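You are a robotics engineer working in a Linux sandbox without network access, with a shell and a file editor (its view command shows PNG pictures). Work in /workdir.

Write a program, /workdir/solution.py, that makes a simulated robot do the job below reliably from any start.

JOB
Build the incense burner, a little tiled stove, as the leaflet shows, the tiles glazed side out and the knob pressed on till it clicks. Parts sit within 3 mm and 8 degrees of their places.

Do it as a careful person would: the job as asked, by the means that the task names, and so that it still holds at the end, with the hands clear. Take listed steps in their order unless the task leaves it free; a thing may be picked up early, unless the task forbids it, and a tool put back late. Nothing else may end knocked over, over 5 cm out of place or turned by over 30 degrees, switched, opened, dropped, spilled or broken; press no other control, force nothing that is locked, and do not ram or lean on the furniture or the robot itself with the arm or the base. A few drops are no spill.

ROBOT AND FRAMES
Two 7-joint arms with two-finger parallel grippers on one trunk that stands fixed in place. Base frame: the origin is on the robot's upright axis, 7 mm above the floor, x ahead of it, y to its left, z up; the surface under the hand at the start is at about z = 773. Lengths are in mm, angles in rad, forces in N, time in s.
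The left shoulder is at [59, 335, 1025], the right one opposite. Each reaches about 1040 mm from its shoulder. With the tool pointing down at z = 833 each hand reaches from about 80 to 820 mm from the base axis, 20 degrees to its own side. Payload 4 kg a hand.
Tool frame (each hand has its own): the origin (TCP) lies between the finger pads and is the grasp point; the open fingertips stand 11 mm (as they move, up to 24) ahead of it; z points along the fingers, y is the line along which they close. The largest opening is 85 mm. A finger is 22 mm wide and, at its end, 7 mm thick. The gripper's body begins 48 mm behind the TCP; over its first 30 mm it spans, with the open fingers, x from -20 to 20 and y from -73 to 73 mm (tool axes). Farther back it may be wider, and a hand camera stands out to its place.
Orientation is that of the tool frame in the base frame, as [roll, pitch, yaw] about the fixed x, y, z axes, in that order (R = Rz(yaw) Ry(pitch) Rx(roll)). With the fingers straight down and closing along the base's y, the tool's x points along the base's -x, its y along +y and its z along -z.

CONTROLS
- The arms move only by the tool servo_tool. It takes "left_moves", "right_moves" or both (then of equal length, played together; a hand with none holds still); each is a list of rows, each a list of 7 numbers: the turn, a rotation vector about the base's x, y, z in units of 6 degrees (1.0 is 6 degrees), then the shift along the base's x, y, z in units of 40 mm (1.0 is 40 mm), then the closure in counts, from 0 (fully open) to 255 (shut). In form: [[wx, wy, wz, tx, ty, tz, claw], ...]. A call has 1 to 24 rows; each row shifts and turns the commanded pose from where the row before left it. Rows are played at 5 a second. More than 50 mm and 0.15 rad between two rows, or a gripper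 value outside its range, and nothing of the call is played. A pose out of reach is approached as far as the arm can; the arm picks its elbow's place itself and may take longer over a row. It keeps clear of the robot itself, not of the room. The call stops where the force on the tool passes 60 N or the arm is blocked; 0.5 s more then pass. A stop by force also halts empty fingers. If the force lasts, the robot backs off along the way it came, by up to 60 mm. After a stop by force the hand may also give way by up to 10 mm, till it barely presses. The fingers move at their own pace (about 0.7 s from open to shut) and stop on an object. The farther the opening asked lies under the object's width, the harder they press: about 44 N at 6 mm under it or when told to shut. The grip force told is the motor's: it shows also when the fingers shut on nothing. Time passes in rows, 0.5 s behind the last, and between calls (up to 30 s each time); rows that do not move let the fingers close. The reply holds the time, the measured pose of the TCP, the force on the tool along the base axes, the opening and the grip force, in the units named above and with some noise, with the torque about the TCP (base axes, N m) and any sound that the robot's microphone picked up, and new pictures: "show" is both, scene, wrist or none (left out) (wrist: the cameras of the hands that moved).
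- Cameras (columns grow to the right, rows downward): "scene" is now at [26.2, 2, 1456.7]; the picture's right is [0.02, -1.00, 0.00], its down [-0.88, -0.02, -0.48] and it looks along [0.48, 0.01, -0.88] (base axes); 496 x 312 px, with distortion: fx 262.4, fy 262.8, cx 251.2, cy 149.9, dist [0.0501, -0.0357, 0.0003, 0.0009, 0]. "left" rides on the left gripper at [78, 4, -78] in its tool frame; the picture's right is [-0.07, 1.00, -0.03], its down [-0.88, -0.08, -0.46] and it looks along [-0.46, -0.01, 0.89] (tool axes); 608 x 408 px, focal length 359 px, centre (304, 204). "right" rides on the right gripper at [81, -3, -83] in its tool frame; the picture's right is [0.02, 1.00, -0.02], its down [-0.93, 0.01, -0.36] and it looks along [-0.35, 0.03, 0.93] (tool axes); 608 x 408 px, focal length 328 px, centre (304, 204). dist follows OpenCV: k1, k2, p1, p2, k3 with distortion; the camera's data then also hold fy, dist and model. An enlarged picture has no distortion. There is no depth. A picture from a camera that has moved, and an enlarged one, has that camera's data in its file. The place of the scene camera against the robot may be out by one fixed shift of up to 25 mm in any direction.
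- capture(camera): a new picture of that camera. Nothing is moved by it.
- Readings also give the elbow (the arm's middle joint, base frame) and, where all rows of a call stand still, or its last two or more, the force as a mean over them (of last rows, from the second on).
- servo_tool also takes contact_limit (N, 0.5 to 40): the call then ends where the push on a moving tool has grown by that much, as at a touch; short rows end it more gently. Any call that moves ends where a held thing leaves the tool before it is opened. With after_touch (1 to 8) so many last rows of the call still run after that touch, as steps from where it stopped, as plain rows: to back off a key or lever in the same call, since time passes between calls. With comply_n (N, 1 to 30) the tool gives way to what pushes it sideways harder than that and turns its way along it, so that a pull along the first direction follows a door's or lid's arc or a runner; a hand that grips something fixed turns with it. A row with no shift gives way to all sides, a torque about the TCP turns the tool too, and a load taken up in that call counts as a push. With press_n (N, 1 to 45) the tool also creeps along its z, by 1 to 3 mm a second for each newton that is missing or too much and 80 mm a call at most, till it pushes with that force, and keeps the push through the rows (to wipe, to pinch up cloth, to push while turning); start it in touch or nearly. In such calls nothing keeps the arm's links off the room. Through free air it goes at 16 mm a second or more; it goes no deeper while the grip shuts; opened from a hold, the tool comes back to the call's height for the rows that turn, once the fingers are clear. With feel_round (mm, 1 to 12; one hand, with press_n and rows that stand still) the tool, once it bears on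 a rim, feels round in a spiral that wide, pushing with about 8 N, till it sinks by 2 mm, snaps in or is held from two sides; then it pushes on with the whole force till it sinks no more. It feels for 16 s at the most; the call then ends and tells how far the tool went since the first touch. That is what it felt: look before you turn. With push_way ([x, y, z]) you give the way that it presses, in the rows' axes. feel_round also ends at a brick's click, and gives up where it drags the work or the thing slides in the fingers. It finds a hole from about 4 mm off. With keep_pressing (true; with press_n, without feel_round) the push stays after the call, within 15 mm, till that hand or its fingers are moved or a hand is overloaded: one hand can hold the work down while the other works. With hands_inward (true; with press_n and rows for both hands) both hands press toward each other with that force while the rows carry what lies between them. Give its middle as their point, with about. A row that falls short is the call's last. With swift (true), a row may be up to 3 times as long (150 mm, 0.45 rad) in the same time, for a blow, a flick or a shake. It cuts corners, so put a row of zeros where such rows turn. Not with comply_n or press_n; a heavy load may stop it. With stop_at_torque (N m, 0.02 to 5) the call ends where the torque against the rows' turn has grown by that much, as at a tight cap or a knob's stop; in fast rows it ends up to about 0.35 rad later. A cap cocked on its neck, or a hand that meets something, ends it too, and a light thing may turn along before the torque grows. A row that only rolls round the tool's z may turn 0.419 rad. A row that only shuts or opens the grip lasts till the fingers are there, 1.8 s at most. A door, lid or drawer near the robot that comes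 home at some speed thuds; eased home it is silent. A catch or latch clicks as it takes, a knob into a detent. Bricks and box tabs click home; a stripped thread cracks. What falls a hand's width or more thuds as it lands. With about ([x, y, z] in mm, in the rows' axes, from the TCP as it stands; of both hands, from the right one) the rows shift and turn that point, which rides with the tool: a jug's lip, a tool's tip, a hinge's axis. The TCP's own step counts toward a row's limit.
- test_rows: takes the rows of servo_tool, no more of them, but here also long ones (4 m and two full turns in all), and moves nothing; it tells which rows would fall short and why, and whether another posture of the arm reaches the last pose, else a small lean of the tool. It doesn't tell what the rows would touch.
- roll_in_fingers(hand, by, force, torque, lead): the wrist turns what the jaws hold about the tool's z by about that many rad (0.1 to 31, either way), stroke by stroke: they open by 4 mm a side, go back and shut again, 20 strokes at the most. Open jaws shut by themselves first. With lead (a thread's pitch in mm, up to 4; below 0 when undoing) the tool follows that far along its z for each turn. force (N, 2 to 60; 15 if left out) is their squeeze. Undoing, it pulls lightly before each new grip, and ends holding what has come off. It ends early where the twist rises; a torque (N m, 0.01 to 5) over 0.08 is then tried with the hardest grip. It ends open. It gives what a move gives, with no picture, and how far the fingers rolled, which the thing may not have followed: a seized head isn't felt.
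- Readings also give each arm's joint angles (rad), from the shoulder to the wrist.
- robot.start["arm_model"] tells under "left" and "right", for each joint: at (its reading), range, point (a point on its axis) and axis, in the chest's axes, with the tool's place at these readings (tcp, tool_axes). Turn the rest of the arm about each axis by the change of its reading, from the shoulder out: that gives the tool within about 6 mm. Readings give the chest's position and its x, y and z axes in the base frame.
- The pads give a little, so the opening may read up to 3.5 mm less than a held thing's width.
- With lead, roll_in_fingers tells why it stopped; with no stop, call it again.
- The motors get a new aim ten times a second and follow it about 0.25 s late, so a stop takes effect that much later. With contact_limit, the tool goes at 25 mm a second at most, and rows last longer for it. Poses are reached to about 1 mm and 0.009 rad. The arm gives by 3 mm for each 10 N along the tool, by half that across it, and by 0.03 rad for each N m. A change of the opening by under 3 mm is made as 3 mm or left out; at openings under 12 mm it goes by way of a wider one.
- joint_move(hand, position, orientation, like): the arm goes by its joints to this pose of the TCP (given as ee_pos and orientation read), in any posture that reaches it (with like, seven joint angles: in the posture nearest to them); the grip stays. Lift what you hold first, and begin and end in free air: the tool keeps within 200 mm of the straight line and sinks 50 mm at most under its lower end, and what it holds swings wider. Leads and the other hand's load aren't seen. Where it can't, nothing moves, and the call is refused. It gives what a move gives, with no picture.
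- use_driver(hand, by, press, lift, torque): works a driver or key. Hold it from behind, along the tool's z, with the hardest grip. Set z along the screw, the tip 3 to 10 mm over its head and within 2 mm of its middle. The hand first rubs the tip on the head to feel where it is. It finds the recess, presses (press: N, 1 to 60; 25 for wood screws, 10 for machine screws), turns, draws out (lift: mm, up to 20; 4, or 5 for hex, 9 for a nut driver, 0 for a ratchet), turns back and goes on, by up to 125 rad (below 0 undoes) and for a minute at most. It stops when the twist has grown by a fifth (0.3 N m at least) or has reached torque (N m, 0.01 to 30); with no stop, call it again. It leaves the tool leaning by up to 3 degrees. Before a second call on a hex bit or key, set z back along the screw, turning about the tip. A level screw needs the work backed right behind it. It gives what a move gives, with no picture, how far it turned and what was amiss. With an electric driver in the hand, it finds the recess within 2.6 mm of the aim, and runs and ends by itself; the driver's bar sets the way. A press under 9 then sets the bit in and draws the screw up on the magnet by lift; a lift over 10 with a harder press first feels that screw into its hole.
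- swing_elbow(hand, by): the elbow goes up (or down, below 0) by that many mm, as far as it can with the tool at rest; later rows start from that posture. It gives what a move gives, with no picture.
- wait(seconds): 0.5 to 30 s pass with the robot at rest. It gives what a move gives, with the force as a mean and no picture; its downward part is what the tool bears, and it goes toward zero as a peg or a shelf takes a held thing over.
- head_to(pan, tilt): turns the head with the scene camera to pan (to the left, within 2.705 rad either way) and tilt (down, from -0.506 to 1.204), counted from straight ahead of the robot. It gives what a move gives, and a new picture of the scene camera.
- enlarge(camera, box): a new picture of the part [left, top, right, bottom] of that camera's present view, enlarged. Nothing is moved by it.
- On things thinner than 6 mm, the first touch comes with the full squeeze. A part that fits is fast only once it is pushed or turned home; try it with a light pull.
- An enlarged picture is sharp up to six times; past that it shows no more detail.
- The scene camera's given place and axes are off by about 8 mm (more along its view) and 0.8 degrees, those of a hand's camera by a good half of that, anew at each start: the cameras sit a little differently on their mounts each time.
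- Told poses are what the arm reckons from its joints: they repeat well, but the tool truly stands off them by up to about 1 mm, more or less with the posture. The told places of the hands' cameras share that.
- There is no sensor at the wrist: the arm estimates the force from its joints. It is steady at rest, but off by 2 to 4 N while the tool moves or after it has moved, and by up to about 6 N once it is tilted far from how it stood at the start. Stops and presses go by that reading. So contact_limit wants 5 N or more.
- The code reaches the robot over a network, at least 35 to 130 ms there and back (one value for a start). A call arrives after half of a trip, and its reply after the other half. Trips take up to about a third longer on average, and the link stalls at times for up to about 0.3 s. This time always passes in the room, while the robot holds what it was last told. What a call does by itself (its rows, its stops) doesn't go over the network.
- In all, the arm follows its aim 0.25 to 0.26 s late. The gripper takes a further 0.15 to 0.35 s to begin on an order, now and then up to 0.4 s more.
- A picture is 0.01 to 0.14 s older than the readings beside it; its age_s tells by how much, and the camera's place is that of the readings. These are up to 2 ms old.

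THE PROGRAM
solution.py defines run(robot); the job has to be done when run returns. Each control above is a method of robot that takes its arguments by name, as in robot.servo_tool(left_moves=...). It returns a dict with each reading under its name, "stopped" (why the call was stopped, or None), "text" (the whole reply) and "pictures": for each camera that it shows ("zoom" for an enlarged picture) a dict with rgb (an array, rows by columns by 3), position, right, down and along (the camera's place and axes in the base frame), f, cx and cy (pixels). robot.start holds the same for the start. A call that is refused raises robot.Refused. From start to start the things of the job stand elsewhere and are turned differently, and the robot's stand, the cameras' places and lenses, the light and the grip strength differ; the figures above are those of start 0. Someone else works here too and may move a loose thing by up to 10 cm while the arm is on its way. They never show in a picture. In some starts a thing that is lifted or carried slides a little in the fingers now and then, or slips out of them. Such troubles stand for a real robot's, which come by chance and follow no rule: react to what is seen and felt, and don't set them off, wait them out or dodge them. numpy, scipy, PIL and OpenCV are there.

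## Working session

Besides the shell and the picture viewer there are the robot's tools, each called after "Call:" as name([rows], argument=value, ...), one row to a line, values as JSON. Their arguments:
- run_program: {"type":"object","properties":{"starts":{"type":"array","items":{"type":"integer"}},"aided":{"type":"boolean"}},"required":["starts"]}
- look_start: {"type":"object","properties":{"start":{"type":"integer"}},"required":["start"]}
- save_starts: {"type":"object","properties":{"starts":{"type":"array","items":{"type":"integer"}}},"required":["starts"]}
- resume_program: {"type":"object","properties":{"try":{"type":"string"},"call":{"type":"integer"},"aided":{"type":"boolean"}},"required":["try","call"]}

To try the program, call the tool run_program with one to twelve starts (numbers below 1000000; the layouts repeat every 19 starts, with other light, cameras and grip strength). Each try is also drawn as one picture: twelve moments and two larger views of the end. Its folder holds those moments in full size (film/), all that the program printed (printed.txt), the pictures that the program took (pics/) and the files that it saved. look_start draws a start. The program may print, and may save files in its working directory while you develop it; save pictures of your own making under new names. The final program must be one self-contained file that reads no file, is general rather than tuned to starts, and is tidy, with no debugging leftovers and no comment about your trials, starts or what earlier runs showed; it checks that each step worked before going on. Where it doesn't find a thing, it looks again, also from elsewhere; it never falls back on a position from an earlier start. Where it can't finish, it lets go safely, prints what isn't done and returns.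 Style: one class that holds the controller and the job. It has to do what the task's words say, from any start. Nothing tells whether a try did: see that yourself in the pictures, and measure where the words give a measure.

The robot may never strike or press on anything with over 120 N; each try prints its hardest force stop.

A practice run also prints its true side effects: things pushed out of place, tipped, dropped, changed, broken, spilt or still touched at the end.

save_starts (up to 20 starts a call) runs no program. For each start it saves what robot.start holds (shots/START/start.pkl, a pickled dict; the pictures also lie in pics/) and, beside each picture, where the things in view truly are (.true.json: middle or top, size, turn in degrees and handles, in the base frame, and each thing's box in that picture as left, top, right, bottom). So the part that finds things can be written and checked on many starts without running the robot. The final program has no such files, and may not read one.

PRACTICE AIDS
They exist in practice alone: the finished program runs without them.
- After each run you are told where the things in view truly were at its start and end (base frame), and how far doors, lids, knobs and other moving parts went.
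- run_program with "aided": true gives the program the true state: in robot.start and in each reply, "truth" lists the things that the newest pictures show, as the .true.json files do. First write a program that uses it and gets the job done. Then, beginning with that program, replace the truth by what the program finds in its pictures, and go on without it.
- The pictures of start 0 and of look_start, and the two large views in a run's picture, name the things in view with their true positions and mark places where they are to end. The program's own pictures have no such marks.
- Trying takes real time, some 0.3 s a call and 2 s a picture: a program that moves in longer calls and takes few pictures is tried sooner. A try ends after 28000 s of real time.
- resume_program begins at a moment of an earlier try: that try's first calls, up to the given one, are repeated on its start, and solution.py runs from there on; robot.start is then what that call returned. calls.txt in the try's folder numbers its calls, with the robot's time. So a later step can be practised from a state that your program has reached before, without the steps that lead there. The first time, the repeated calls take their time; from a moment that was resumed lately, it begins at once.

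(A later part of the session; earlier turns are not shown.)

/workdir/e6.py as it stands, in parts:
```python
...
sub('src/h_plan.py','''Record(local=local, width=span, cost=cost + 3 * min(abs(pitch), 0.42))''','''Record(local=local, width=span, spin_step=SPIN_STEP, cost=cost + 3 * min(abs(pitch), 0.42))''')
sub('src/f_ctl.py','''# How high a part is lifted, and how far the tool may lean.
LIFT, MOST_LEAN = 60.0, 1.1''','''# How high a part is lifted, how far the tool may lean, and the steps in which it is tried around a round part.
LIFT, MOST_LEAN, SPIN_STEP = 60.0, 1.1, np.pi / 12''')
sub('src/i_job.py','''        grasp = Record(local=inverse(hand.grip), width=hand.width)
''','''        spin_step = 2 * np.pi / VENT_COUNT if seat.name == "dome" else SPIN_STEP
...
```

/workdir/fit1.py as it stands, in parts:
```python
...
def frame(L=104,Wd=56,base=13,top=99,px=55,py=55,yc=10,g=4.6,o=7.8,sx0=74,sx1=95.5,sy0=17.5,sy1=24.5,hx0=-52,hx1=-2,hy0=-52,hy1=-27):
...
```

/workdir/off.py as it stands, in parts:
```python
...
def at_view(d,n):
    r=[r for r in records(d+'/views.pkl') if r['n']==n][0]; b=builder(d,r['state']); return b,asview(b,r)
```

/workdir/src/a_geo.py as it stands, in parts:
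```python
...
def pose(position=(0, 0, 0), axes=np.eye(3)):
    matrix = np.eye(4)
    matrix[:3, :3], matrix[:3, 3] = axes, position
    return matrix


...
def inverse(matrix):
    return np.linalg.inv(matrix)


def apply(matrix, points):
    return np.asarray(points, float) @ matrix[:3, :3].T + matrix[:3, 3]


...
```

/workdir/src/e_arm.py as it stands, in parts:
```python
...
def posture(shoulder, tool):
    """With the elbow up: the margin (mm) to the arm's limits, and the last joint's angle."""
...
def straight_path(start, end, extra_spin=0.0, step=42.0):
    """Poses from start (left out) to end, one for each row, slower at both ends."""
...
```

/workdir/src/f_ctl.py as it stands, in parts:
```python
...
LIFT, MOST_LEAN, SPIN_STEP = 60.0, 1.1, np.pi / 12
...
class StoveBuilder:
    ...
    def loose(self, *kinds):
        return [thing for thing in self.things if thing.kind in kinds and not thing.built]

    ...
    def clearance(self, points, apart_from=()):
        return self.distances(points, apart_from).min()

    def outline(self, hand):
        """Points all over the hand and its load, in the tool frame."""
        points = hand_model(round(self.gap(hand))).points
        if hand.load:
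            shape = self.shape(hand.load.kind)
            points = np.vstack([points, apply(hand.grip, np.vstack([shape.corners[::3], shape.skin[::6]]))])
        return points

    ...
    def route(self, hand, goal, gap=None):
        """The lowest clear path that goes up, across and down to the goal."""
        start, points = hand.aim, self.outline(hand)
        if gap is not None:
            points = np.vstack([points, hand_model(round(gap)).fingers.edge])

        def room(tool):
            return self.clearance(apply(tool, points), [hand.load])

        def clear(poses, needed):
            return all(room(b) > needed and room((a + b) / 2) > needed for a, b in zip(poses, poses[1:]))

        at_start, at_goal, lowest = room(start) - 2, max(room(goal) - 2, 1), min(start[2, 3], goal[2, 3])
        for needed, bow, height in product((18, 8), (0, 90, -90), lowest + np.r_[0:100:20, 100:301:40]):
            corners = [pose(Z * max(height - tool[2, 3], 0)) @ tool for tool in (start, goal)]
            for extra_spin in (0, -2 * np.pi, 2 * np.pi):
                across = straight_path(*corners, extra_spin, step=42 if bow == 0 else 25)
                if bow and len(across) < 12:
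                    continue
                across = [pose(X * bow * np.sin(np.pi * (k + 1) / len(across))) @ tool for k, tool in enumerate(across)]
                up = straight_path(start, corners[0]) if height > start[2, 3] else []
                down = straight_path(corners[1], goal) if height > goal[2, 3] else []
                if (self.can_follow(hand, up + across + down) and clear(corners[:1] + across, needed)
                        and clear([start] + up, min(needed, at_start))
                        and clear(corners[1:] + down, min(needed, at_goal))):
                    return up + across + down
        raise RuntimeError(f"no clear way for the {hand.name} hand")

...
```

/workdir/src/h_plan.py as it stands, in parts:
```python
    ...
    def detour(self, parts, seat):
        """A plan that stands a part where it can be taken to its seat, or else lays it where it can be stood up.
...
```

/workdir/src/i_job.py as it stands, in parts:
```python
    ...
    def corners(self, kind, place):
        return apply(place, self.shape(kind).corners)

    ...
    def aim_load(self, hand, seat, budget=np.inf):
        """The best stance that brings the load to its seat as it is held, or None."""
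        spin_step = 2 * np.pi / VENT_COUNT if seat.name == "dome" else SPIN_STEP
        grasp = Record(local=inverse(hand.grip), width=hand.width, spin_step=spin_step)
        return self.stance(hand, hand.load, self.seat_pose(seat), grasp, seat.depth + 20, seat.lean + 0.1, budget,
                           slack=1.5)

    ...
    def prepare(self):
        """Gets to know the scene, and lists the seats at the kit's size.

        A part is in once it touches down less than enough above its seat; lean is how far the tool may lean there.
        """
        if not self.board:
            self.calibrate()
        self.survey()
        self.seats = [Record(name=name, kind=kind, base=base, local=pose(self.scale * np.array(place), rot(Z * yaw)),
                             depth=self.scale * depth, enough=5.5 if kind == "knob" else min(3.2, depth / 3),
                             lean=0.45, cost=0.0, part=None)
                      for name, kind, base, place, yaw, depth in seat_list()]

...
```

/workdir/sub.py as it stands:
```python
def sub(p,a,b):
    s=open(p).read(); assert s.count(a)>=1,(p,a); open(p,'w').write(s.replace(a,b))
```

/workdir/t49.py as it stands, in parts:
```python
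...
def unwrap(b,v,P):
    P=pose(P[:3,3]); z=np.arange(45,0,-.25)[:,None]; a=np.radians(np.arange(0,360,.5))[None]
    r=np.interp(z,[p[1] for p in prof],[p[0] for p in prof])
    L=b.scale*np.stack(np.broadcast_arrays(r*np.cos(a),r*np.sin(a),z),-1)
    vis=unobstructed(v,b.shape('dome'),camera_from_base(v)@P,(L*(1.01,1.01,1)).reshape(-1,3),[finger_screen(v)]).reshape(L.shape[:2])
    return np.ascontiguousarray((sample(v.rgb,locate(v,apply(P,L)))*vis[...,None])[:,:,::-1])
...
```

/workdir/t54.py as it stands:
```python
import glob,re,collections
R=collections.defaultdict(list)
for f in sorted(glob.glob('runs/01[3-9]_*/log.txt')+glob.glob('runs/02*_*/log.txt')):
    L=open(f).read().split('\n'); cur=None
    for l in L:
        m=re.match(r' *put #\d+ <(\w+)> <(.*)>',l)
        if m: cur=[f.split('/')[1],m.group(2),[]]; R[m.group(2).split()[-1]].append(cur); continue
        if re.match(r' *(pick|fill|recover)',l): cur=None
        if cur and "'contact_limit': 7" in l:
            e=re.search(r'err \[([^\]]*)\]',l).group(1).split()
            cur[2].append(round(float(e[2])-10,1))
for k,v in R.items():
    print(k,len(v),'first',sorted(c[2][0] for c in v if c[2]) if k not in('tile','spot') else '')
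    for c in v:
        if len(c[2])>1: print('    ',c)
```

```bash
cd /workdir && cat src/e_arm.py; sed -n '/^def straight_path/,/^$/p' src/a_geo.py; cat > t55.py <<'E'
from off import *
np.set_printoptions(precision=2,suppress=True,linewidth=200)
d='runs/020_start60'; b,v=at_view(d,120); seat=[s for s in b.seats if s.name=='cone'][0]
pl=b.detour(b.loose('cone'),seat); h=pl.hand; part=pl.part
print(h.name,pl.cost,pl.start.tool)
h.aim=pose(LIFT*Z)@pl.start.tool; h.load=part; h.grip=inverse(pl.grasp.local); h.width=pl.grasp.width
b.readings[h.name+'_finger_gap']=12.8; b.readings[h.name+'_joint angles']=[0.9,0.9,-0.6,1.4,1.1,1.1,1.4]
end=b.aim_load(h,pl.seat); goal=pose(22*Z)@end.tool; print(goal, posture(h.shoulder,h.aim), posture(h.shoulder,goal), b.frame.pose[:3,3])
pts=b.outline(h)
for hh in (0,20,40,60,120,180,240):
  print('up',hh,b.clearance(apply(pose(Z*hh)@h.aim,pts),[part]).round(1),b.clearance(apply(pose(Z*hh)@goal,pts),[part]).round(1),np.round(posture(h.shoulder,pose(Z*hh)@h.aim),1),np.round(posture(h.shoulder,pose(Z*hh)@goal),1))
  for sp in (0,-2*np.pi,2*np.pi):
    g=pose(Z*hh)@goal; s=pose(Z*max(0,g[2,3]-h.aim[2,3]))@h.aim
    P=straight_path(s,g,sp); r=np.array([posture(h.shoulder,t) for t in P])
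    print('   ',hh,round(sp),r[:,0].min().round(),np.unwrap(r[:,1])[[0,-1]],min(b.clearance(apply(t,pts),[part]) for t in P).round())
E
python t55.py
```

```text
# ---------------------------------------------------------------- the arms' reach

DOWN = np.diag([-1.0, 1.0, -1.0])
UPPER_ARM, FOREARM, WRIST_TO_TOOL = 420.8, 314.3, 309.5


def tool_axes(spin, pitch=0.0, roll=0.0):
    """Fingers down, spun about the upright, then tipped about the tool's y and x."""
    return rot(Z * spin) @ DOWN @ rot(Y * pitch) @ rot(X * roll)


def lean_and_spin(tool):
    lean = shortest_turn(-Z, tool[:3, 2])
    return rotvec(lean), heading(-lean.T @ tool[:3, 0])


def posture(shoulder, tool):
    """With the elbow up: the margin (mm) to the arm's limits, and the last joint's angle."""
    reach = tool[:3, 3] - WRIST_TO_TOOL * tool[:3, 2] - shoulder
    span = norm(reach)
    way = reach / span
    along = (UPPER_ARM ** 2 - FOREARM ** 2 + span ** 2) / (2 * span)
    up = Z + 0.25 * np.sign(shoulder[1]) * Y
    elbow = along * way + np.sqrt(max(UPPER_ARM ** 2 - along ** 2, 1.0)) * unit(up - (up @ way) * way)
    forearm = unit(reach - elbow) @ tool[:3, :3]
    bend = np.arccos(np.clip(forearm[2], -1, 1))
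    margin = min(span - 250, 722 - span, (bend - 0.22) * 200, (1.98 - bend) * 200, reach[0] - 90)
    return margin, heading(forearm)


def straight_path(start, end, extra_spin=0.0, step=42.0):
    """Poses from start (left out) to end, one for each row, slower at both ends."""
    (lean, spin), (end_lean, end_spin) = lean_and_spin(start), lean_and_spin(end)
    swing, shift = wrap(end_spin - spin) + extra_spin, end[:3, 3] - start[:3, 3]
    rows = max(norm(shift) / step, (abs(swing) + norm(end_lean - lean)) / 0.14)
    lengths = np.r_[0.5, np.ones(int(np.ceil(rows)) - 1), 0.5] if rows > 0.5 else np.ones(1)
    return [pose(start[:3, 3] + s * shift, rot(lean + s * (end_lean - lean)) @ tool_axes(spin + s * swing))
            for s in np.cumsum(lengths) / lengths.sum()]
right 11.421777093140562 [[ -0.87  -0.07   0.5  416.69]
 [ -0.06   1.     0.03 195.04]
 [ -0.5    0.    -0.87 815.55]
 [  0.     0.     0.     1.  ]]
[[  0.49   0.07   0.87 444.81]
 [  0.04  -1.     0.06 196.98]
 [  0.87  -0.    -0.5  832.48]
 [  0.     0.     0.     1.  ]] (np.float64(112.76852774202183), np.float64(1.5397982233853313)) (np.float64(26.431915552840692), np.float64(-2.472304959397859)) [402.18  83.99 789.54]
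up 0 22.1 9.8 [112.8   1.5] [26.4 -2.5]
    0 0 26.0 [ 1.46 -2.47] 8.0
    0 -6 26.0 [ 1.47 -8.76] -8.0
    0 6 26.0 [1.58 3.81] -8.0
up 20 30.0 7.1 [112.8   1.6] [26.4 -2.4]
    20 0 26.0 [ 1.47 -2.43] 5.0
    20 -6 26.0 [ 1.47 -8.71] -9.0
    20 6 26.0 [1.58 3.85] -7.0
up 40 30.0 7.1 [112.8   1.6] [26.4 -2.4]
    40 0 26.0 [ 1.47 -2.39] 7.0
    40 -6 26.0 [ 1.47 -8.67] -5.0
    40 6 26.0 [1.58 3.89] -4.0
up 60 30.0 16.3 [112.8   1.6] [26.4 -2.3]
    60 0 26.0 [ 1.5  -2.34] 16.0
    60 -6 26.0 [ 1.5  -8.63] -4.0
    60 6 26.0 [1.62 3.94] -3.0
up 120 30.0 30.0 [112.8   1.8] [26.4 -2.2]
    120 0 26.0 [ 1.61 -2.2 ] 30.0
    120 -6 26.0 [ 1.61 -8.48] 25.0
    120 6 26.0 [1.72 4.08] 30.0
up 180 30.0 30.0 [89.   1.8] [26.4 -2. ]
    180 0 26.0 [ 1.71 -2.04] 30.0
    180 -6 26.0 [ 1.71 -8.33] 30.0
    180 6 26.0 [1.83 4.24] 30.0
up 240 30.0 30.0 [58.5  1.9] [26.4 -1.9]
    240 0 26.0 [ 1.81 -1.88] 30.0
    240 -6 26.0 [ 1.8  -8.17] 30.0
    240 6 26.0 [1.92 4.4 ] 30.0
```

```bash
cd /workdir && cat > e10.py <<'E'
from sub import sub
sub('src/f_ctl.py','''        for needed, bow, height in product((18, 8), (0, 90, -90), lowest + np.r_[0:100:20, 100:301:40]):
''','''        heights = lowest + np.r_[0:100:20, 100:301:40]
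        for (across_room, shaft_room), bow, height in product(((18, 18), (8, 8), (18, 3)), (0, 90, -90), heights):
''')
sub('src/f_ctl.py','''clear(corners[:1] + across, needed)
                        and clear([start] + up, min(needed, at_start))
                        and clear(corners[1:] + down, min(needed, at_goal))):''','''clear(corners[:1] + across, across_room)
                        and clear([start] + up, min(shaft_room, at_start))
                        and clear(corners[1:] + down, min(shaft_room, at_goal))):''')
sub('src/i_job.py','''                             depth=self.scale * depth, enough=5.5 if kind == "knob" else min(3.2, depth / 3),
                             lean=0.45, cost=0.0, part=None)''','''                             enough=0.65 * depth if kind in ("dish", "cone", "knob") else min(3.2, depth / 3),
                             depth=self.scale * depth, lean=0.45, cost=0.0, part=None)''')
E
python e10.py; : > exp.py; sh mk.sh; grep -n '.\{121,\}' src/*.py; cat src/g_see.py
```

```text
    # ------------------------------------------------------------ measuring things

    def read_colours(self, view):
        """Sorts a view's pixels by colour, with the board as the grey card."""
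        if view.colours is None:
            where = locate(view, apply(self.board.pose, lattice(np.arange(-115, 116, 5), np.arange(-425, 426, 5))))
            tones = sample(view.tone, where[in_picture(view, where)])
            if view.hand.grey is not None:
                change = 2 * np.log(tones / view.hand.grey)
                tones = tones[(np.ptp(change, axis=1) < 0.12) & (abs(change[:, 1]) < 0.4)]
            if len(tones) > 250:
                view.hand.grey = np.median(tones, axis=0)
            height = (view.tool @ view.hand.mount)[2, 3] - self.board.pose[2, 3]
            view.colours = np.dstack([colour_maps(view, view.hand.grey), edge_maps(view, round(view.focal / height))])

    def screens(self, view, middle, radius, apart_from=()):
        """The fingers, and the things that may hide some of this ball from the camera."""
        camera = camera_from_base(view)
        way = unit(apply(camera, middle))
        screens = [finger_screen(view)]
        for thing in self.others(*apart_from):
            shape = self.shape(thing.kind)
            place = inverse(view.hand.mount) @ view.hand.grip if thing is view.hand.load else camera @ thing.pose
            if norm(np.cross(way, apply(place, shape.middle))) < shape.radius + radius:
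                screens.append((shape, place, -0.3))
        return screens

    def measure(self, kind, place, views, apart_from=(), spread=LOOSE, reaches=(2.5, 2, 1.5, 1, 1, 0.7),
                axes=np.eye(3)):
        """Fits a part to the views, from a pose near its own. The quality tells how well it fits (up to 1)."""
        shape = self.shape(kind)
        centred = place @ pose(shape.middle)

        def moved(change):
            return nudged(centred, np.r_[axes @ change[:3], axes @ change[3:]]) @ pose(-shape.middle)

        sights = [(view, shape, lambda change, camera=camera_from_base(view): camera @ moved(change),
                   self.screens(view, centred[:3, 3], shape.radius, apart_from))
                  for view in views if in_picture(view, locate(view, apply(place, shape.edge[::20]))).any()]
        fit = fit_edges(sights, spread, reaches)
        matches = [[0.0] * 4]
        for view, _, to_camera, screens in sights:
            self.read_colours(view)
            matches.append(colour_matches(view, shape, to_camera(fit.values), screens))
        fit.kind, fit.pose, fit.colour = kind, moved(fit.values), np.concatenate(matches).mean()
        fit.quality = fit.share * fit.count / (fit.count + 15) * fit.colour ** 0.4
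        return fit

    def measure_level(self, thing, place, views, step=2.0):
        """Fits a thing that stands level, from this pose and from one step to each side of it."""
        fits = (self.measure(thing.kind, pose(step * side) @ place, views, [thing], LEVEL)
                for side in (0 * Z, *SIDES[:4]))
        return max(fits, key=lambda fit: fit.share)

    def improve(self, fit, views, apart_from, enough):
        """Fits again from shifted and turned poses for as long as that helps."""
        shape = self.shape(fit.kind)
        angle = min(0.4, 8 / shape.radius)
        turns = [(shape.middle, angle * side) for side in SIDES] + [(shape.high * Z, 0.4 * side) for side in SIDES[:4]]
        if fit.kind == "tile" and abs(fit.pose[2, 2]) < 0.9:
            turns.append((shape.middle, Y * np.pi / 2))
        changes = [pose(pivot, rot(by)) @ pose(-pivot) for pivot, by in turns]
        changes += [pose(3.5 * side) for side in (0 * Z, *SIDES)]
        for _ in range(4):
            if fit.quality > enough:
                break
            best = best_fit(self.measure(fit.kind, fit.pose @ change, views, apart_from) for change in changes)
            gain, fit = best.quality - fit.quality, best
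            if gain < 0.03:
                break
        return fit

    def overlaps(self, kind, place, other, margin=-1.5):
        """Whether a good share of a part's surface lies inside another thing, grown by the margin."""
        shape, other_shape = self.shape(kind), self.shape(other.kind)
        if norm(apply(place, shape.middle) - self.middle(other)) > shape.radius + other_shape.radius:
            return False
        points = (shape.skin + margin * shape.normal)[::len(shape.skin) // 100 + 1]
        return (depths(other_shape, apply(inverse(other.pose) @ place, points)).min(1) < 0).mean() > 0.1

    def search(self, kind, views, count, middle, half, fallen=False):
        """The best fits of a kind of part, within half (along the board's x and y) of the middle, on that level."""
        shape, cell = self.shape(kind), 2.0 if self.shape(kind).radius < 40 else 3.5
        levels = (-9, -4.5, 0, 5, 10.5, 16) if fallen else (-9, -4.5, 0)
        centre = apply(inverse(self.board.pose), middle)
        xs, ys = (np.arange(centre[k] - half[k], centre[k] + half[k], cell) for k in (0, 1))
        points = apply(self.board.pose, [lattice(xs, ys, centre[2] + level) for level in levels])
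        field = Record(points=points, cell=cell, remoteness=self.beyond(points, 8))
        for view in views:
            self.read_colours(view)
        known = [(apply(thing.pose, solid), own) for thing in self.others(self.board)
                 for solid, own in zip(self.shape(thing.kind).solids, self.shape(thing.kind).colours)]
        guesses = []
        for up, colour in RESTS[kind] + FALLS[kind] * fallen:
            masks = [solid for solid, own in known if solid[:, 2].max() > middle[2] + (2 if own == colour else 20)]
            sights = [open_sight(view, masks) for view in views]
            period = PERIODS.get(kind) if abs(up[2]) == 1 else 2 * np.pi
            guesses += sightings(views, sights, shape, (up, colour), period, field)
        fits = []
        for _, place in sorted(guesses, key=lambda guess: -guess[0]):
            near = [fit for fit in fits if self.overlaps(kind, place, fit)]
            alike = [fit for fit in near if fit.pose[2, :3] @ place[2, :3] > 0.7]
            if len(alike) < 3 and all(fit.quality < 0.6 for fit in near) and len(fits) < 5 * count + 20:
                place = self.measure(kind, place, views, spread=LEVEL, reaches=(2, 2, 1.5, 1)).pose
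                fits.append(self.measure(kind, place, views, reaches=(1.2, 1, 0.7, 0.7)))
        chosen = []
        for fit in sorted(fits, key=lambda fit: -fit.quality):
            taken = any(self.overlaps(kind, fit.pose, other, margin) for other in chosen for margin in (-1.5, 2.5))
            taken |= any(self.overlaps(kind, fit.pose, other, -3) for other in self.others(self.board))
            if not taken and len(chosen) < count + 2:
                fit = self.improve(fit, views, (), 0.85 if fallen else 0.6)
                flat = self.measure(kind, self.levelled(kind, fit.pose, 10), views, spread=LEVEL)
                chosen.append(flat if flat.quality > max(fit.quality - 0.08, 0.5) else fit)
        for fit in chosen:
            fit.quality -= self.beyond(self.middle(fit)) / 1000
        return [fit for fit in sorted(chosen, key=lambda fit: -fit.quality) if fit.quality > 0.44][:count]

    # ------------------------------------------------------------ getting to know the scene

    def spot_frame(self, hand, near):
        """Finds the frame roughly from high above, looking from other sides if need be."""
        for dx, dy, spin in ((0, 0, 0.7), (-60, 60, 1.6), (60, -60, 1.2), (-40, -150, 0.7), (0, 180, 1.2)):
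            self.face(hand, near + (dx, dy, 0), 430, hand.side * spin, 0.2)
            view = self.wide_view(hand)
            place, likeness = match_frame(view, near + (dx, dy, 0), 180, np.radians(np.arange(0, 360, 5)))
            if likeness > 0.65:
                return place, view
        raise RuntimeError("the frame is not in sight")

    def calibrate(self):
        """Measures the frame, the kit's size and where the cameras truly sit, from views all round the frame."""
        self.things, self.board, self.scale, self.shapes = [], None, 1.0, {}
        rough, view = self.spot_frame(self.hands[1], AHEAD)
        self.frame = self.add_thing("frame", rough)
        self.add_thing("leaflet", pose(rough[:3, 3] - 60 * X))
        views = [view]
        for hand in self.hands[::-1]:
            for distance, spin, pitch, roll in ((260, 0.3, -0.25, 0), (230, 0.8, 0.45, 0), (330, 1.57, -0.2, 0.4),
                                                (350, 1.7, 0.35, -0.2), (210, 2.9, 0.15, 0)):
                self.face(hand, self.middle(self.frame), distance, hand.side * spin, pitch, hand.side * roll)
                views.append(self.wide_view(hand))
        self.fit_cameras(views, rough)
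        self.board = self.add_thing("board", pose(self.frame.pose[:3, 3] - 20 * X))
        beside = self.scale * lattice(np.arange(-150, 151, 6), np.arange(-105, 106, 6), 1).reshape(-1, 3)
        beside = apply(self.frame.pose, beside[depths(self.shape("frame"), beside).min(1) > 15])
        beside = beside[abs(beside[:, 0] - self.board.pose[0, 3]) < 70]
        for hand in self.hands:
            tones = [sample(view.tone, locate(view, beside)) for view in views if view.hand is hand]
            hand.grey = np.median(np.vstack(tones), axis=0)

    def fit_cameras(self, views, rough):
        """Fits the frame's pose and size, and each hand's camera mount and the offset of its pads, to the views."""
        spread = np.array([20, 20, 20, 1e-4, 1e-4, 0.1, 0.03] + [5, 5, 5, 0.01, 0.01, 0.01, 0.7, 0.7, 0.05] * 2)

        def own(hand, values):
            return values[7:16] if hand.side > 0 else values[16:]

        def to_camera(view, values):
            mount = nudged(view.hand.told_mount, own(view.hand, values))
            return inverse(view.tool @ mount) @ nudged(rough, values) @ np.diag([1 + values[6]] * 3 + [1])

        def pads_to_camera(hand, values):
            return inverse(nudged(hand.told_mount, own(hand, values))) @ pose(own(hand, values)[6:])

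        def misfit(shares):
            seen = [pixels(view, apply(to_camera(view, shares * spread), marks)) for view in views]
            return np.r_[shares, np.subtract(seen, matched).ravel() / 4]

        marks, yaws = [(-40, 0, BASE_TOP), (40, 0, BASE_TOP)], heading(rough[:3, 0]) + np.radians([-4, -2, 0, 2, 4])
        matched = [locate(view, apply(match_frame(view, rough[:3, 3], 35, yaws)[0], marks)) for view in views]
        start = least_squares(misfit, np.zeros(len(spread)), loss="soft_l1").x * spread
        sights = [(view, self.shape("frame"), partial(to_camera, view), [finger_screen(view, 8)]) for view in views]
        fit = fit_edges(sights, spread, (6, 5, 4, 4, 3, 3, 2, 2, 1.5, 1, 0.7, 0.7), start)
        if np.sort(fit.shares)[1] < 0.45 or abs(fit.values[6]) > 0.12:
            raise RuntimeError("the views of the frame do not agree")
        pads = make_shape(PAD_FACES, spacing=0.7)
        sights += [(view, pads, partial(pads_to_camera, view.hand), []) for view in views]
        values = fit_edges(sights, spread, (2.5, 2, 1.5, 1, 1, 0.7, 0.5), fit.values).values
        for hand in self.hands:
            hand.mount, hand.pads = nudged(hand.told_mount, own(hand, values)), own(hand, values)[6:]
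        self.frame.pose, self.scale, self.shapes = nudged(rough, values), 1 + values[6], {}

    def sweep(self):
        """Fine views of the whole board and the table around it."""
        views = []
        for hand in self.hands:
            for across, roll in ((130, -0.3), (90, 0.3), (290, 0.3), (290, -0.3), (430, 0)):
                target = apply(self.board.pose, (-15, hand.side * across, 0))
                self.face(hand, target, 350, hand.side * 1.57, 0.3, hand.side * roll)
                views.append(self.wide_view(hand, fine=True))
                self.read_colours(views[-1])
        return views

    def survey(self):
        """Finds the board and the loose parts."""
        self.things, self.missing = [thing for thing in self.things if thing.kind not in KIT], []
        views = self.sweep()
        place, likeness = match_board(views, self.scale, self.frame.pose[:3, 3])
        if likeness < 0.4:
            raise RuntimeError("the board is not in sight")
        place = self.measure_level(self.board, place, views, 3).pose
        for thing in self.loose("board", "leaflet"):
            thing.pose = place
        for kind, count in KIT.items():
            half = 200, 480 if kind == "tile" else 570
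            fits = self.search(kind, views, count, apply(self.board.pose, 30 * X), half)
            for fit in fits:
                self.add_thing(kind, fit.pose)
            self.missing += [Record(kind=kind, near=None) for _ in range(count - len(fits))]
        self.tell_door(views)

    def tell_door(self, views):
        """Marks the tile whose glazed face shows a dark plate in these views as the fire door."""
        plate = self.scale * lattice(np.arange(-12, 13, 2), np.arange(22, 31, 2), -4.3).reshape(-1, 3)[:, (0, 2, 1)]
        for tile in self.loose("tile"):
            for view in views:
                to_camera = camera_from_base(view) @ tile.pose
                if unit(inverse(to_camera)[:3, 3])[1] < -0.2:
                    screens = self.screens(view, self.middle(tile), 30, [tile])
                    points = apply(tile.pose, plate[unobstructed(view, self.shape("tile"), to_camera, plate, screens)])
                    tile.plate += look_up(view, locate(view, points), DARK).sum(), len(points)
        door = max(self.loose("tile"), key=lambda tile: tile.plate[0] / (tile.plate[1] + 10), default=None)
        if door and door.plate[0] > 0.5 * (door.plate[1] + 20):
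            door.kind = "door"

    def seek_door(self):
        """Looks at the glazed faces, those seen least first, until the fire door shows."""
        for tile in sorted(self.loose("tile"), key=lambda tile: tile.plate[1]):
            if self.loose("door"):
                break
            hand = self.nearer_hand(self.middle(tile))
            self.face(hand, self.middle(tile), 200, heading(tile.pose[:3, 1]), -0.15)
            view = self.wide_view(hand, fine=True)
            self.read_colours(view)
            self.tell_door([view])

    def nearer_hand(self, point):
        """The nearer hand, or the free one."""
        return min(self.hands, key=lambda hand: norm(point - hand.shoulder) + 1000 * bool(hand.load))

    def look_around(self, hand, point, distance):
        """Views of a place from three sides."""
        views = []
        for spin, pitch, roll in ((1.57, 0.05, 0), (1.3, 0.5, 0.3), (1.8, 0.5, -0.3)):
            self.face(hand, point, distance, hand.side * spin, pitch, hand.side * roll)
            views.append(self.wide_view(hand, fine=True))
        return views

    def lose(self, thing, near):
        """Forgets where a thing is, and notes near which point to look for it."""
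        self.things = self.others(thing)
        self.missing.append(Record(kind=thing.kind, near=np.r_[near[:2], self.board.pose[2, 3]]))

    def review(self, near, views):
        """Measures the parts around a place anew, as a falling one may have hit them."""
        for part in self.loose("door", *KIT):
            if norm(self.middle(part) - near) < 130:
                fit = self.improve(self.measure(part.kind, part.pose, views, [part]), views, [part], 0.55)
                if fit.quality > 0.5:
                    part.pose = fit.pose
                elif fit.count > 80:
                    self.lose(part, self.middle(part))

    def find_again(self, entry, seat_place):
        """Looks for a missing part where it was last seen, and then everywhere."""
        stove_top = apply(self.frame.pose, self.scale * np.array([0, STOVE_Y, POST_TOP - CORNICE_PLUG + CORNICE_TOP]))
        for near in [None] if entry.near is None else [entry.near, None]:
            if near is None:
                views, near, half = self.sweep(), apply(self.board.pose, 50 * X), (230, 590)
            else:
                views, half = self.look_around(self.nearer_hand(near), near, 300), (150, 150)
                self.review(near, views)
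            fits = [fit for fit in [self.measure(entry.kind, seat_place, views)] if fit.quality > 0.5]
            fits += self.search(entry.kind, views, 1, near, half)
            for region in (near, half), (stove_top, (90, 90)):
                if all(fit.quality < 0.6 for fit in fits):
                    fits += self.search(entry.kind, views, 1, *region, fallen=True)
            if fits:
                self.add_thing(entry.kind, best_fit(fits).pose)
                self.missing = [other for other in self.missing if other is not entry]
                return
        entry.near = None

    def move_stove(self, place):
        """Takes the frame, with all that is built into it, to stand at this place."""
        change = place @ inverse(self.frame.pose)
        for thing in self.things:
            if thing.built:
                thing.pose = change @ thing.pose

    def find_stove(self, views):
        """Measures anew where the stove stands."""
        before = self.frame.pose
        yaws = heading(before[:3, 0]) + np.radians(np.arange(-75, 76, 3))
        best = self.measure_level(self.frame, before, views)
        for view in views:
            if best.share < 0.6:
                start, _ = match_frame(view, before[:3, 3], 130, yaws)
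                self.move_stove(start)
                fit = self.measure("frame", start, views, [self.frame], LEVEL, (6, 5, 4, 3, 2, 2, 1, 1))
                best = max(best, fit, key=lambda fit: fit.share)
        self.move_stove(best.pose if best.share > 0.4 else before)
        if best.share <= 0.4:
            raise RuntimeError("the stove is not in sight")

    def inspect(self):
        """Looks the stove over; a bench or a loose top part that has left its seat is missing again."""
        views = self.look_around(min(self.hands, key=lambda hand: hand.parked), self.middle(self.frame), 370)
        self.find_stove(views)
        filled = [seat for seat in self.seats if seat.part]
        for seat in filled:
            if seat.kind == "bench" or seat is filled[-1] and seat.kind in LOOSE_FITTING:
                fit = self.measure_level(seat.part, seat.part.pose, views)
                if fit.quality < 0.3 and fit.count > 80:
                    self.lose(seat.part, self.middle(seat.part))
                    seat.part = None
        self.stove_in_doubt = False
```

Call:
run_program(starts=[77,78,79,80,81,82])

```text
start 77: the program ran to its end; ended at 838 s after 544 calls; force stops 0; side effects: none; picture: runs/021_start77/film.png
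truly, at the start (base frame, mm): model stove frame middle [532.0, 72.0, 843.0], turned -29.0 degrees; model bench middle [398.0, 447.0, 810.0], turned -61.0 degrees; model bench middle [495.0, -332.0, 810.0], turned 97.0 degrees; fire door tile middle [471.0, -168.0, 814.0], turned -85.0 degrees; stove tile middle [433.0, 281.0, 814.0], turned 95.0 degrees; stove tile middle [427.0, 348.0, 814.0], turned 95.0 degrees; stove tile middle [465.0, -101.0, 814.0], turned 95.0 degrees; stove tile middle [439.0, 214.0, 814.0], turned -85.0 degrees; stove tile middle [476.0, -235.0, 814.0], turned 95.0 degrees; stove tile middle [508.0, 220.0, 814.0], turned 95.0 degrees; stove tile middle [502.0, 287.0, 814.0], turned 95.0 degrees; stove tile middle [496.0, 354.0, 814.0], turned 95.0 degrees; stove tile middle [550.0, -88.0, 814.0], turned 93.0 degrees; stove tile middle [539.0, -162.0, 814.0], turned -84.0 degrees; stove tile middle [545.0, -229.0, 814.0], turned 95.0 degrees; stove cornice middle [596.0, 412.0, 806.0], turned 159.0 degrees
truly, at the end (base frame, mm): model stove frame middle [532.0, 72.0, 843.0], turned -29.0 degrees; model bench middle [612.0, 37.0, 821.0], turned -29.0 degrees; model bench middle [462.0, 122.0, 821.0], turned -29.0 degrees; fire door tile middle [499.0, 69.0, 830.0], turned -29.0 degrees; stove tile middle [574.0, 90.0, 872.0], turned 151.0 degrees; stove tile middle [575.0, 90.0, 830.0], turned 151.0 degrees; stove tile middle [499.0, 68.0, 872.0], turned -30.0 degrees; stove tile middle [585.0, 53.0, 830.0], turned 61.0 degrees; stove tile middle [547.0, 43.0, 830.0], turned -29.0 degrees; stove tile middle [526.0, 117.0, 872.0], turned 151.0 degrees; stove tile middle [489.0, 107.0, 872.0], turned -119.0 degrees; stove tile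 middle [585.0, 52.0, 872.0], turned 61.0 degrees; stove tile middle [547.0, 42.0, 872.0], turned -30.0 degrees; stove tile middle [488.0, 107.0, 830.0], turned -119.0 degrees; stove tile middle [525.0, 117.0, 830.0], turned 150.0 degrees; stove cornice middle [538.0, 79.0, 899.0], turned 151.0 degrees
The incense burner is built.

start 78: the program ran to its end; ended at 919 s after 583 calls; force stops 0; side effects: none; picture: runs/021_start78/film.png
truly, at the start (base frame, mm): model stove frame middle [473.0, 27.0, 829.0], turned -102.0 degrees; model bench middle [335.0, 424.0, 796.0], turned -141.0 degrees; model bench middle [495.0, -289.0, 796.0], turned -111.0 degrees; fire door tile middle [383.0, 172.0, 800.0], turned 95.0 degrees; stove tile middle [341.0, -149.0, 800.0], turned 95.0 degrees; stove tile middle [347.0, -216.0, 800.0], turned 95.0 degrees; stove tile middle [371.0, -272.0, 800.0], turned 96.0 degrees; stove tile middle [355.0, 247.0, 800.0], turned -76.0 degrees; stove tile middle [372.0, 306.0, 800.0], turned 95.0 degrees; stove tile middle [381.0, -139.0, 800.0], turned 114.0 degrees; stove tile middle [416.0, -210.0, 800.0], turned 95.0 degrees; stove tile middle [422.0, -277.0, 800.0], turned 95.0 degrees; stove cornice middle [521.0, 285.0, 791.0], turned 25.0 degrees; incense cone middle [317.0, 17.0, 791.0], turned -16.0 degrees; stove dome middle [583.0, -353.0, 808.0], turned -56.0 degrees; dome knob middle [625.0, -281.0, 778.0], turned -122.0 degrees
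truly, at the end (base frame, mm): model stove frame middle [474.0, 27.0, 829.0], turned -102.0 degrees; model bench middle [465.0, -60.0, 807.0], turned 78.0 degrees; fire door tile middle [461.0, 58.0, 816.0], turned -101.0 degrees; stove tile middle [450.0, 4.0, 816.0], turned -102.0 degrees; stove tile middle [471.0, -29.0, 816.0], turned -12.0 degrees; stove tile middle [504.0, -8.0, 816.0], turned 79.0 degrees; stove cornice middle [482.0, 25.0, 884.0], turned 78.0 degrees; incense cone middle [483.0, 25.0, 911.0], turned -71.0 degrees; candle lighter trigger button middle [436.0, -546.0, 795.0], slid to -0.0 (shut 0.0, open 3.0); candle lighter middle [447.0, -543.0, 781.0], turned -76.0 degrees; raclette cheese slice middle [444.0, -714.0, 786.0], turned 105.0 degrees; raclette cheese slice middle [450.0, -784.0, 786.0], turned 100.0 degrees; snack board middle [450.0, -784.0, 776.0], turned 99.0 degrees; raclette pan middle [617.0, -641.0, 780.0], turned -69.0 degrees; candle snuffer middle [651.0, -431.0, 785.0], turned -43.0 degrees; tax form pad middle [669.0, 409.0, 775.0], turned -89.0 degrees
truly, parts that move: candle lighter trigger button slides from 0 (shut) to 3 (open) mm: -0 at the start, -0 to -0 on the way, -0 at the end
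the fingers did not get the bench
The incense burner is built.

start 79: the program ran to its end; ended at 855 s after 556 calls; force stops 0; side effects: none; picture: runs/021_start79/film.png
truly, at the start (base frame, mm): model stove frame middle [400.0, 83.0, 839.0], turned 175.0 degrees; model bench middle [251.0, 436.0, 807.0], turned -144.0 degrees; model bench middle [310.0, -301.0, 807.0], turned -85.0 degrees; fire door tile middle [302.0, -149.0, 811.0], turned -86.0 degrees; stove tile middle [269.0, 295.0, 811.0], turned 94.0 degrees; stove tile middle [264.0, 361.0, 811.0], turned 94.0 degrees; stove tile middle [297.0, -82.0, 811.0], turned 94.0 degrees; stove tile middle [274.0, 229.0, 811.0], turned -86.0 degrees; stove tile middle [307.0, -215.0, 811.0], turned 94.0 degrees; stove tile middle [342.0, 234.0, 811.0], turned 94.0 degrees; stove tile middle [337.0, 300.0, 811.0], turned 94.0 degrees; stove tile middle [333.0, 366.0, 811.0], turned 94.0 degrees; stove tile middle [365.0, -77.0, 811.0], turned 94.0 degrees; stove tile middle [370.0, -144.0, 811.0], turned 94.0 degrees; stove tile middle [397.0, -199.0, 811.0], turned 89.0 degrees; stove cornice middle [438.0, 427.0, 802.0], turned -76.0 degrees
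truly, at the end (base frame, mm): model stove frame middle [400.0, 84.0, 839.0], turned 175.0 degrees; model bench middle [314.0, 83.0, 817.0], turned -4.0 degrees; stove tile middle [344.0, 80.0, 826.0], turned -95.0 degrees; stove tile middle [344.0, 80.0, 867.0], turned -95.0 degrees; stove cornice middle [401.0, 74.0, 894.0], turned 175.0 degrees; stove dome middle [400.0, 74.0, 926.0], turned 175.0 degrees; dome knob middle [400.0, 74.0, 959.0], turned 30.0 degrees; candle lighter trigger button middle [474.0, -467.0, 806.0], slid to -0.0 (shut 0.0, open 3.0); candle lighter middle [483.0, -474.0, 792.0], turned -128.0 degrees; lid middle [595.0, 661.0, 871.0], turned 69.0 degrees; raclette cheese slice middle [366.0, -695.0, 797.0], turned 158.0 degrees; raclette cheese slice middle [425.0, -732.0, 797.0], turned 153.0 degrees; snack board middle [425.0, -732.0, 787.0], turned 152.0 degrees; raclette pan middle [568.0, -613.0, 792.0], turned -71.0 degrees; honey jar middle [595.0, 661.0, 828.0], turned 69.0 degrees; dark morris piece middle [464.0, 772.0, 800.0], turned 94.0 degrees
truly, parts that move: candle lighter trigger button slides from 0 (shut) to 3 (open) mm: -0 at the start, -0 to -0 on the way, -0 at the end
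The incense burner is built.

start 80: the program ran to its end; ended at 1224 s after 785 calls; force stops 0; side effects: none; picture: runs/021_start80/film.png
truly, at the start (base frame, mm): model stove frame middle [507.0, 146.0, 840.0], turned -87.0 degrees; model bench middle [340.0, 574.0, 809.0], turned -64.0 degrees; model bench middle [480.0, -196.0, 809.0], turned 1.0 degrees; fire door tile middle [433.0, 311.0, 812.0], turned 94.0 degrees; stove tile middle [387.0, 364.0, 812.0], turned 110.0 degrees; stove tile middle [387.0, 298.0, 812.0], turned 103.0 degrees; stove tile middle [358.0, 436.0, 812.0], turned -86.0 degrees; stove tile middle [372.0, -79.0, 812.0], turned 78.0 degrees; stove tile middle [395.0, -112.0, 812.0], turned 95.0 degrees; stove tile middle [387.0, 3.0, 812.0], turned -86.0 degrees; stove tile middle [429.0, 376.0, 812.0], turned 94.0 degrees; stove tile middle [425.0, 440.0, 812.0], turned 95.0 degrees; stove tile middle [454.0, 7.0, 812.0], turned 94.0 degrees; stove tile middle [458.0, -58.0, 812.0], turned 94.0 degrees; stove tile middle [462.0, -122.0, 812.0], turned 94.0 degrees; stove cornice middle [527.0, 437.0, 804.0], turned 160.0 degrees
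truly, at the end (base frame, mm): model stove frame middle [513.0, 145.0, 840.0], turned -88.0 degrees; model bench middle [518.0, 227.0, 819.0], turned 92.0 degrees; model bench middle [525.0, 62.0, 819.0], turned 92.0 degrees; fire door tile middle [494.0, 171.0, 828.0], turned -88.0 degrees; stove tile middle [547.0, 172.0, 828.0], turned 92.0 degrees; stove tile middle [497.0, 118.0, 828.0], turned -87.0 degrees; stove tile middle [520.0, 198.0, 828.0], turned -178.0 degrees; stove tile middle [494.0, 170.0, 868.0], turned -88.0 degrees; stove tile middle [524.0, 91.0, 868.0], turned 2.0 degrees; stove tile middle [496.0, 118.0, 868.0], turned -88.0 degrees; stove cornice middle [522.0, 147.0, 894.0], turned 92.0 degrees; stove dome middle [521.0, 147.0, 925.0], turned -28.0 degrees; dome knob middle [521.0, 147.0, 957.0], turned 175.0 degrees; raclette cheese slice middle [502.0, -561.0, 800.0], turned 88.0 degrees; raclette cheese slice middle [488.0, -629.0, 800.0], turned 83.0 degrees; snack board middle [488.0, -629.0, 790.0], turned 82.0 degrees
the bench does not go into its place
the tile slipped from the left hand
no hand can take the tile as it lies
the dish is not where it should be
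The incense burner is built.

start 81: the program ran to its end; ended at 937 s after 587 calls; force stops 0; side effects: none; picture: runs/021_start81/film.png
truly, at the start (base frame, mm): model stove frame middle [563.0, 46.0, 831.0], turned -80.0 degrees; model bench middle [434.0, 368.0, 796.0], turned 78.0 degrees; model bench middle [568.0, -345.0, 800.0], turned 85.0 degrees; fire door tile middle [451.0, -170.0, 804.0], turned 87.0 degrees; stove tile middle [469.0, 236.0, 804.0], turned 86.0 degrees; stove tile middle [429.0, 305.0, 804.0], turned 100.0 degrees; stove tile middle [419.0, -109.0, 804.0], turned 85.0 degrees; stove tile middle [413.0, -173.0, 804.0], turned 85.0 degrees; stove tile middle [408.0, -236.0, 804.0], turned 85.0 degrees; stove tile middle [490.0, 180.0, 804.0], turned 86.0 degrees; stove tile middle [515.0, 248.0, 804.0], turned 85.0 degrees; stove tile middle [501.0, 300.0, 804.0], turned 85.0 degrees; stove tile middle [461.0, -100.0, 804.0], turned 69.0 degrees; stove tile middle [444.0, 190.0, 804.0], turned 85.0 degrees; stove tile middle [452.0, -250.0, 804.0], turned 96.0 degrees; stove cornice middle [588.0, 405.0, 796.0], turned 133.0 degrees
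truly, at the end (base frame, mm): model stove frame middle [564.0, 46.0, 831.0], turned -79.0 degrees; model bench middle [587.0, -33.0, 810.0], turned 101.0 degrees; model bench middle [557.0, 128.0, 810.0], turned -80.0 degrees; fire door tile middle [541.0, 68.0, 819.0], turned -79.0 degrees; stove tile middle [593.0, 78.0, 858.0], turned 101.0 degrees; stove tile middle [593.0, 78.0, 819.0], turned 101.0 degrees; stove tile middle [541.0, 69.0, 858.0], turned -79.0 degrees; stove tile middle [551.0, 16.0, 858.0], turned -79.0 degrees; stove tile middle [582.0, -4.0, 819.0], turned 10.0 degrees; stove tile middle [582.0, -4.0, 858.0], turned 11.0 degrees; stove tile middle [551.0, 17.0, 819.0], turned -80.0 degrees; stove tile middle [603.0, 27.0, 858.0], turned 101.0 degrees; stove cornice middle [572.0, 48.0, 884.0], turned -79.0 degrees; incense dish middle [572.0, 48.0, 895.0], turned 85.0 degrees; incense cone middle [573.0, 49.0, 909.0], turned 150.0 degrees; stove dome middle [572.0, 47.0, 915.0], turned 39.0 degrees
The incense burner is built.

start 82: the program ran to its end; ended at 962 s after 589 calls; force stops 0; side effects: none; picture: runs/021_start82/film.png
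truly, at the start (base frame, mm): model stove frame middle [416.0, 38.0, 830.0], turned -102.0 degrees; model bench middle [272.0, 76.0, 797.0], turned -140.0 degrees; model bench middle [283.0, -319.0, 797.0], turned 159.0 degrees; fire door tile middle [342.0, -129.0, 801.0], turned 85.0 degrees; stove tile middle [306.0, 263.0, 801.0], turned 85.0 degrees; stove tile middle [328.0, 314.0, 801.0], turned 86.0 degrees; stove tile middle [273.0, -123.0, 801.0], turned 85.0 degrees; stove tile middle [267.0, -190.0, 801.0], turned 85.0 degrees; stove tile middle [282.0, -243.0, 801.0], turned 74.0 degrees; stove tile middle [370.0, 189.0, 801.0], turned 85.0 degrees; stove tile middle [353.0, 251.0, 801.0], turned 81.0 degrees; stove tile middle [382.0, 325.0, 801.0], turned 85.0 degrees; stove tile middle [300.0, 195.0, 801.0], turned 85.0 degrees; stove tile middle [317.0, -185.0, 801.0], turned 85.0 degrees; stove tile middle [331.0, -264.0, 801.0], turned 85.0 degrees; stove cornice middle [482.0, 317.0, 793.0], turned -126.0 degrees
truly, at the end (base frame, mm): model stove frame middle [414.0, 35.0, 830.0], turned -103.0 degrees; model bench middle [404.0, -51.0, 808.0], turned -103.0 degrees; model bench middle [443.0, 118.0, 808.0], turned -103.0 degrees; fire door tile middle [402.0, 67.0, 817.0], turned -103.0 degrees; stove tile middle [444.0, -1.0, 817.0], turned 77.0 degrees; stove tile middle [389.0, 13.0, 859.0], turned -103.0 degrees; stove tile middle [411.0, -21.0, 859.0], turned -13.0 degrees; stove tile middle [402.0, 66.0, 859.0], turned -103.0 degrees; stove tile middle [389.0, 12.0, 817.0], turned -103.0 degrees; stove cornice middle [423.0, 33.0, 886.0], turned -103.0 degrees; stove dome middle [423.0, 32.0, 919.0], turned 138.0 degrees;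 dome knob middle [423.0, 32.0, 952.0], turned -125.0 degrees; candle lighter trigger button middle [325.0, -578.0, 795.0], slid to -0.0 (shut 0.0, open 3.0); candle lighter middle [335.0, -582.0, 781.0], turned -111.0 degrees; candle snuffer middle [518.0, -473.0, 787.0], turned -97.0 degrees; pale morris piece middle [384.0, 714.0, 790.0], turned 85.0 degrees
truly, parts that move: candle lighter trigger button slides from 0 (shut) to 3 (open) mm: -0 at the start, -0 to -0 on the way, -0 at the end
The incense burner is built.
```

```bash
cd /workdir && grep FINAL runs/021_*/log.txt; python t54.py | grep 021_; grep -n '!!' runs/021_*/log.txt | cut -c1-150
```

```text
runs/021_start77/log.txt:FINAL 1.014  cor[ 1.1 -0.  93.2] dom[  0.6  -0.1 109.6] ben[86.5 -0.2  9.8] ben[-85.9   0.9   9.9] kno[  0.6  -0.1 160.9]
runs/021_start78/log.txt:FINAL 1.010  cor[ 0.8  0.8 92.5] dom[  0.7   0.9 108.6] ben[-85.2   0.2   9.5] kno[  0.9   1.2 159.5] ben[86.3  0.6  9.3]
runs/021_start79/log.txt:FINAL 1.000  cor[-1.7  0.9 92.5] dom[ -1.3   0.9 108.4] ben[-85.1  -0.4   9.2] ben[85.3  0.1  9.2] kno[ -1.2   1.  158.9]
runs/021_start80/log.txt:FINAL 0.975  cor[-1.5 -0.3 89.5] dom[ -2.2  -0.9 105.3] ben[-82.3  -0.2  10. ] ben[83.5 -0.1  8.9] kno[ -2.1  -1.  154.5]
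runs/021_start81/log.txt:FINAL 0.960  cor[-0.3  0.1 88.3] dom[  0.5  -0.3 103.8] ben[81.9  0.2  9.2] ben[-81.8  -0.    9.5] kno[  0.6  -0.5 152.3]
runs/021_start82/log.txt:FINAL 1.024  cor[ 0.   0.1 94.2] dom[  0.7  -0.5 110.7] ben[-87.7  -0.3   9.6] ben[86.6  0.4  9.7] kno[  0.6  -0.6 162.5]
     ['021_start78', 'left bench bench', [3.9, 7.1, 3.9, 0.8]]
     ['021_start79', 'right bench bench', [4.0, 5.7, 0.2]]
     ['021_start80', 'left bench bench', [6.5, 4.3, 4.8, 4.8, 4.5, 4.6, 4.5, 5.6, 4.5]]
     ['021_start81', 'left bench bench', [1.8, 9.5, 5.0, 0.1]]
     ['021_start80', 'lower back right tile tile', [76.0, 84.1, 70.4]]
     ['021_start80', 'upper left tile tile', [6.4, 0.3]]
     ['021_start82', 'lower back right tile tile', [3.6, 3.7, 3.4, 87.8, -0.1]]
     ['021_start82', 'cone cone', [1.7, -0.2]]
runs/021_start78/log.txt:134:  !! pick the fingers did not get the bench
runs/021_start78/log.txt:135: !! fill the fingers did not get the bench
runs/021_start80/log.txt:172:  !! put the bench does not go into its place
runs/021_start80/log.txt:173: !! fill the bench does not go into its place
runs/021_start80/log.txt:400:  !! put the tile slipped from the left hand
runs/021_start80/log.txt:401: !! fill the tile slipped from the left hand
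runs/021_start80/log.txt:651:  !! detour no hand can take the tile as it lies
runs/021_start80/log.txt:652: !! fill no hand can take the tile as it lies
runs/021_start80/log.txt:837:  !! pick the dish is not where it should be
runs/021_start80/log.txt:838: !! fill the dish is not where it should be
```

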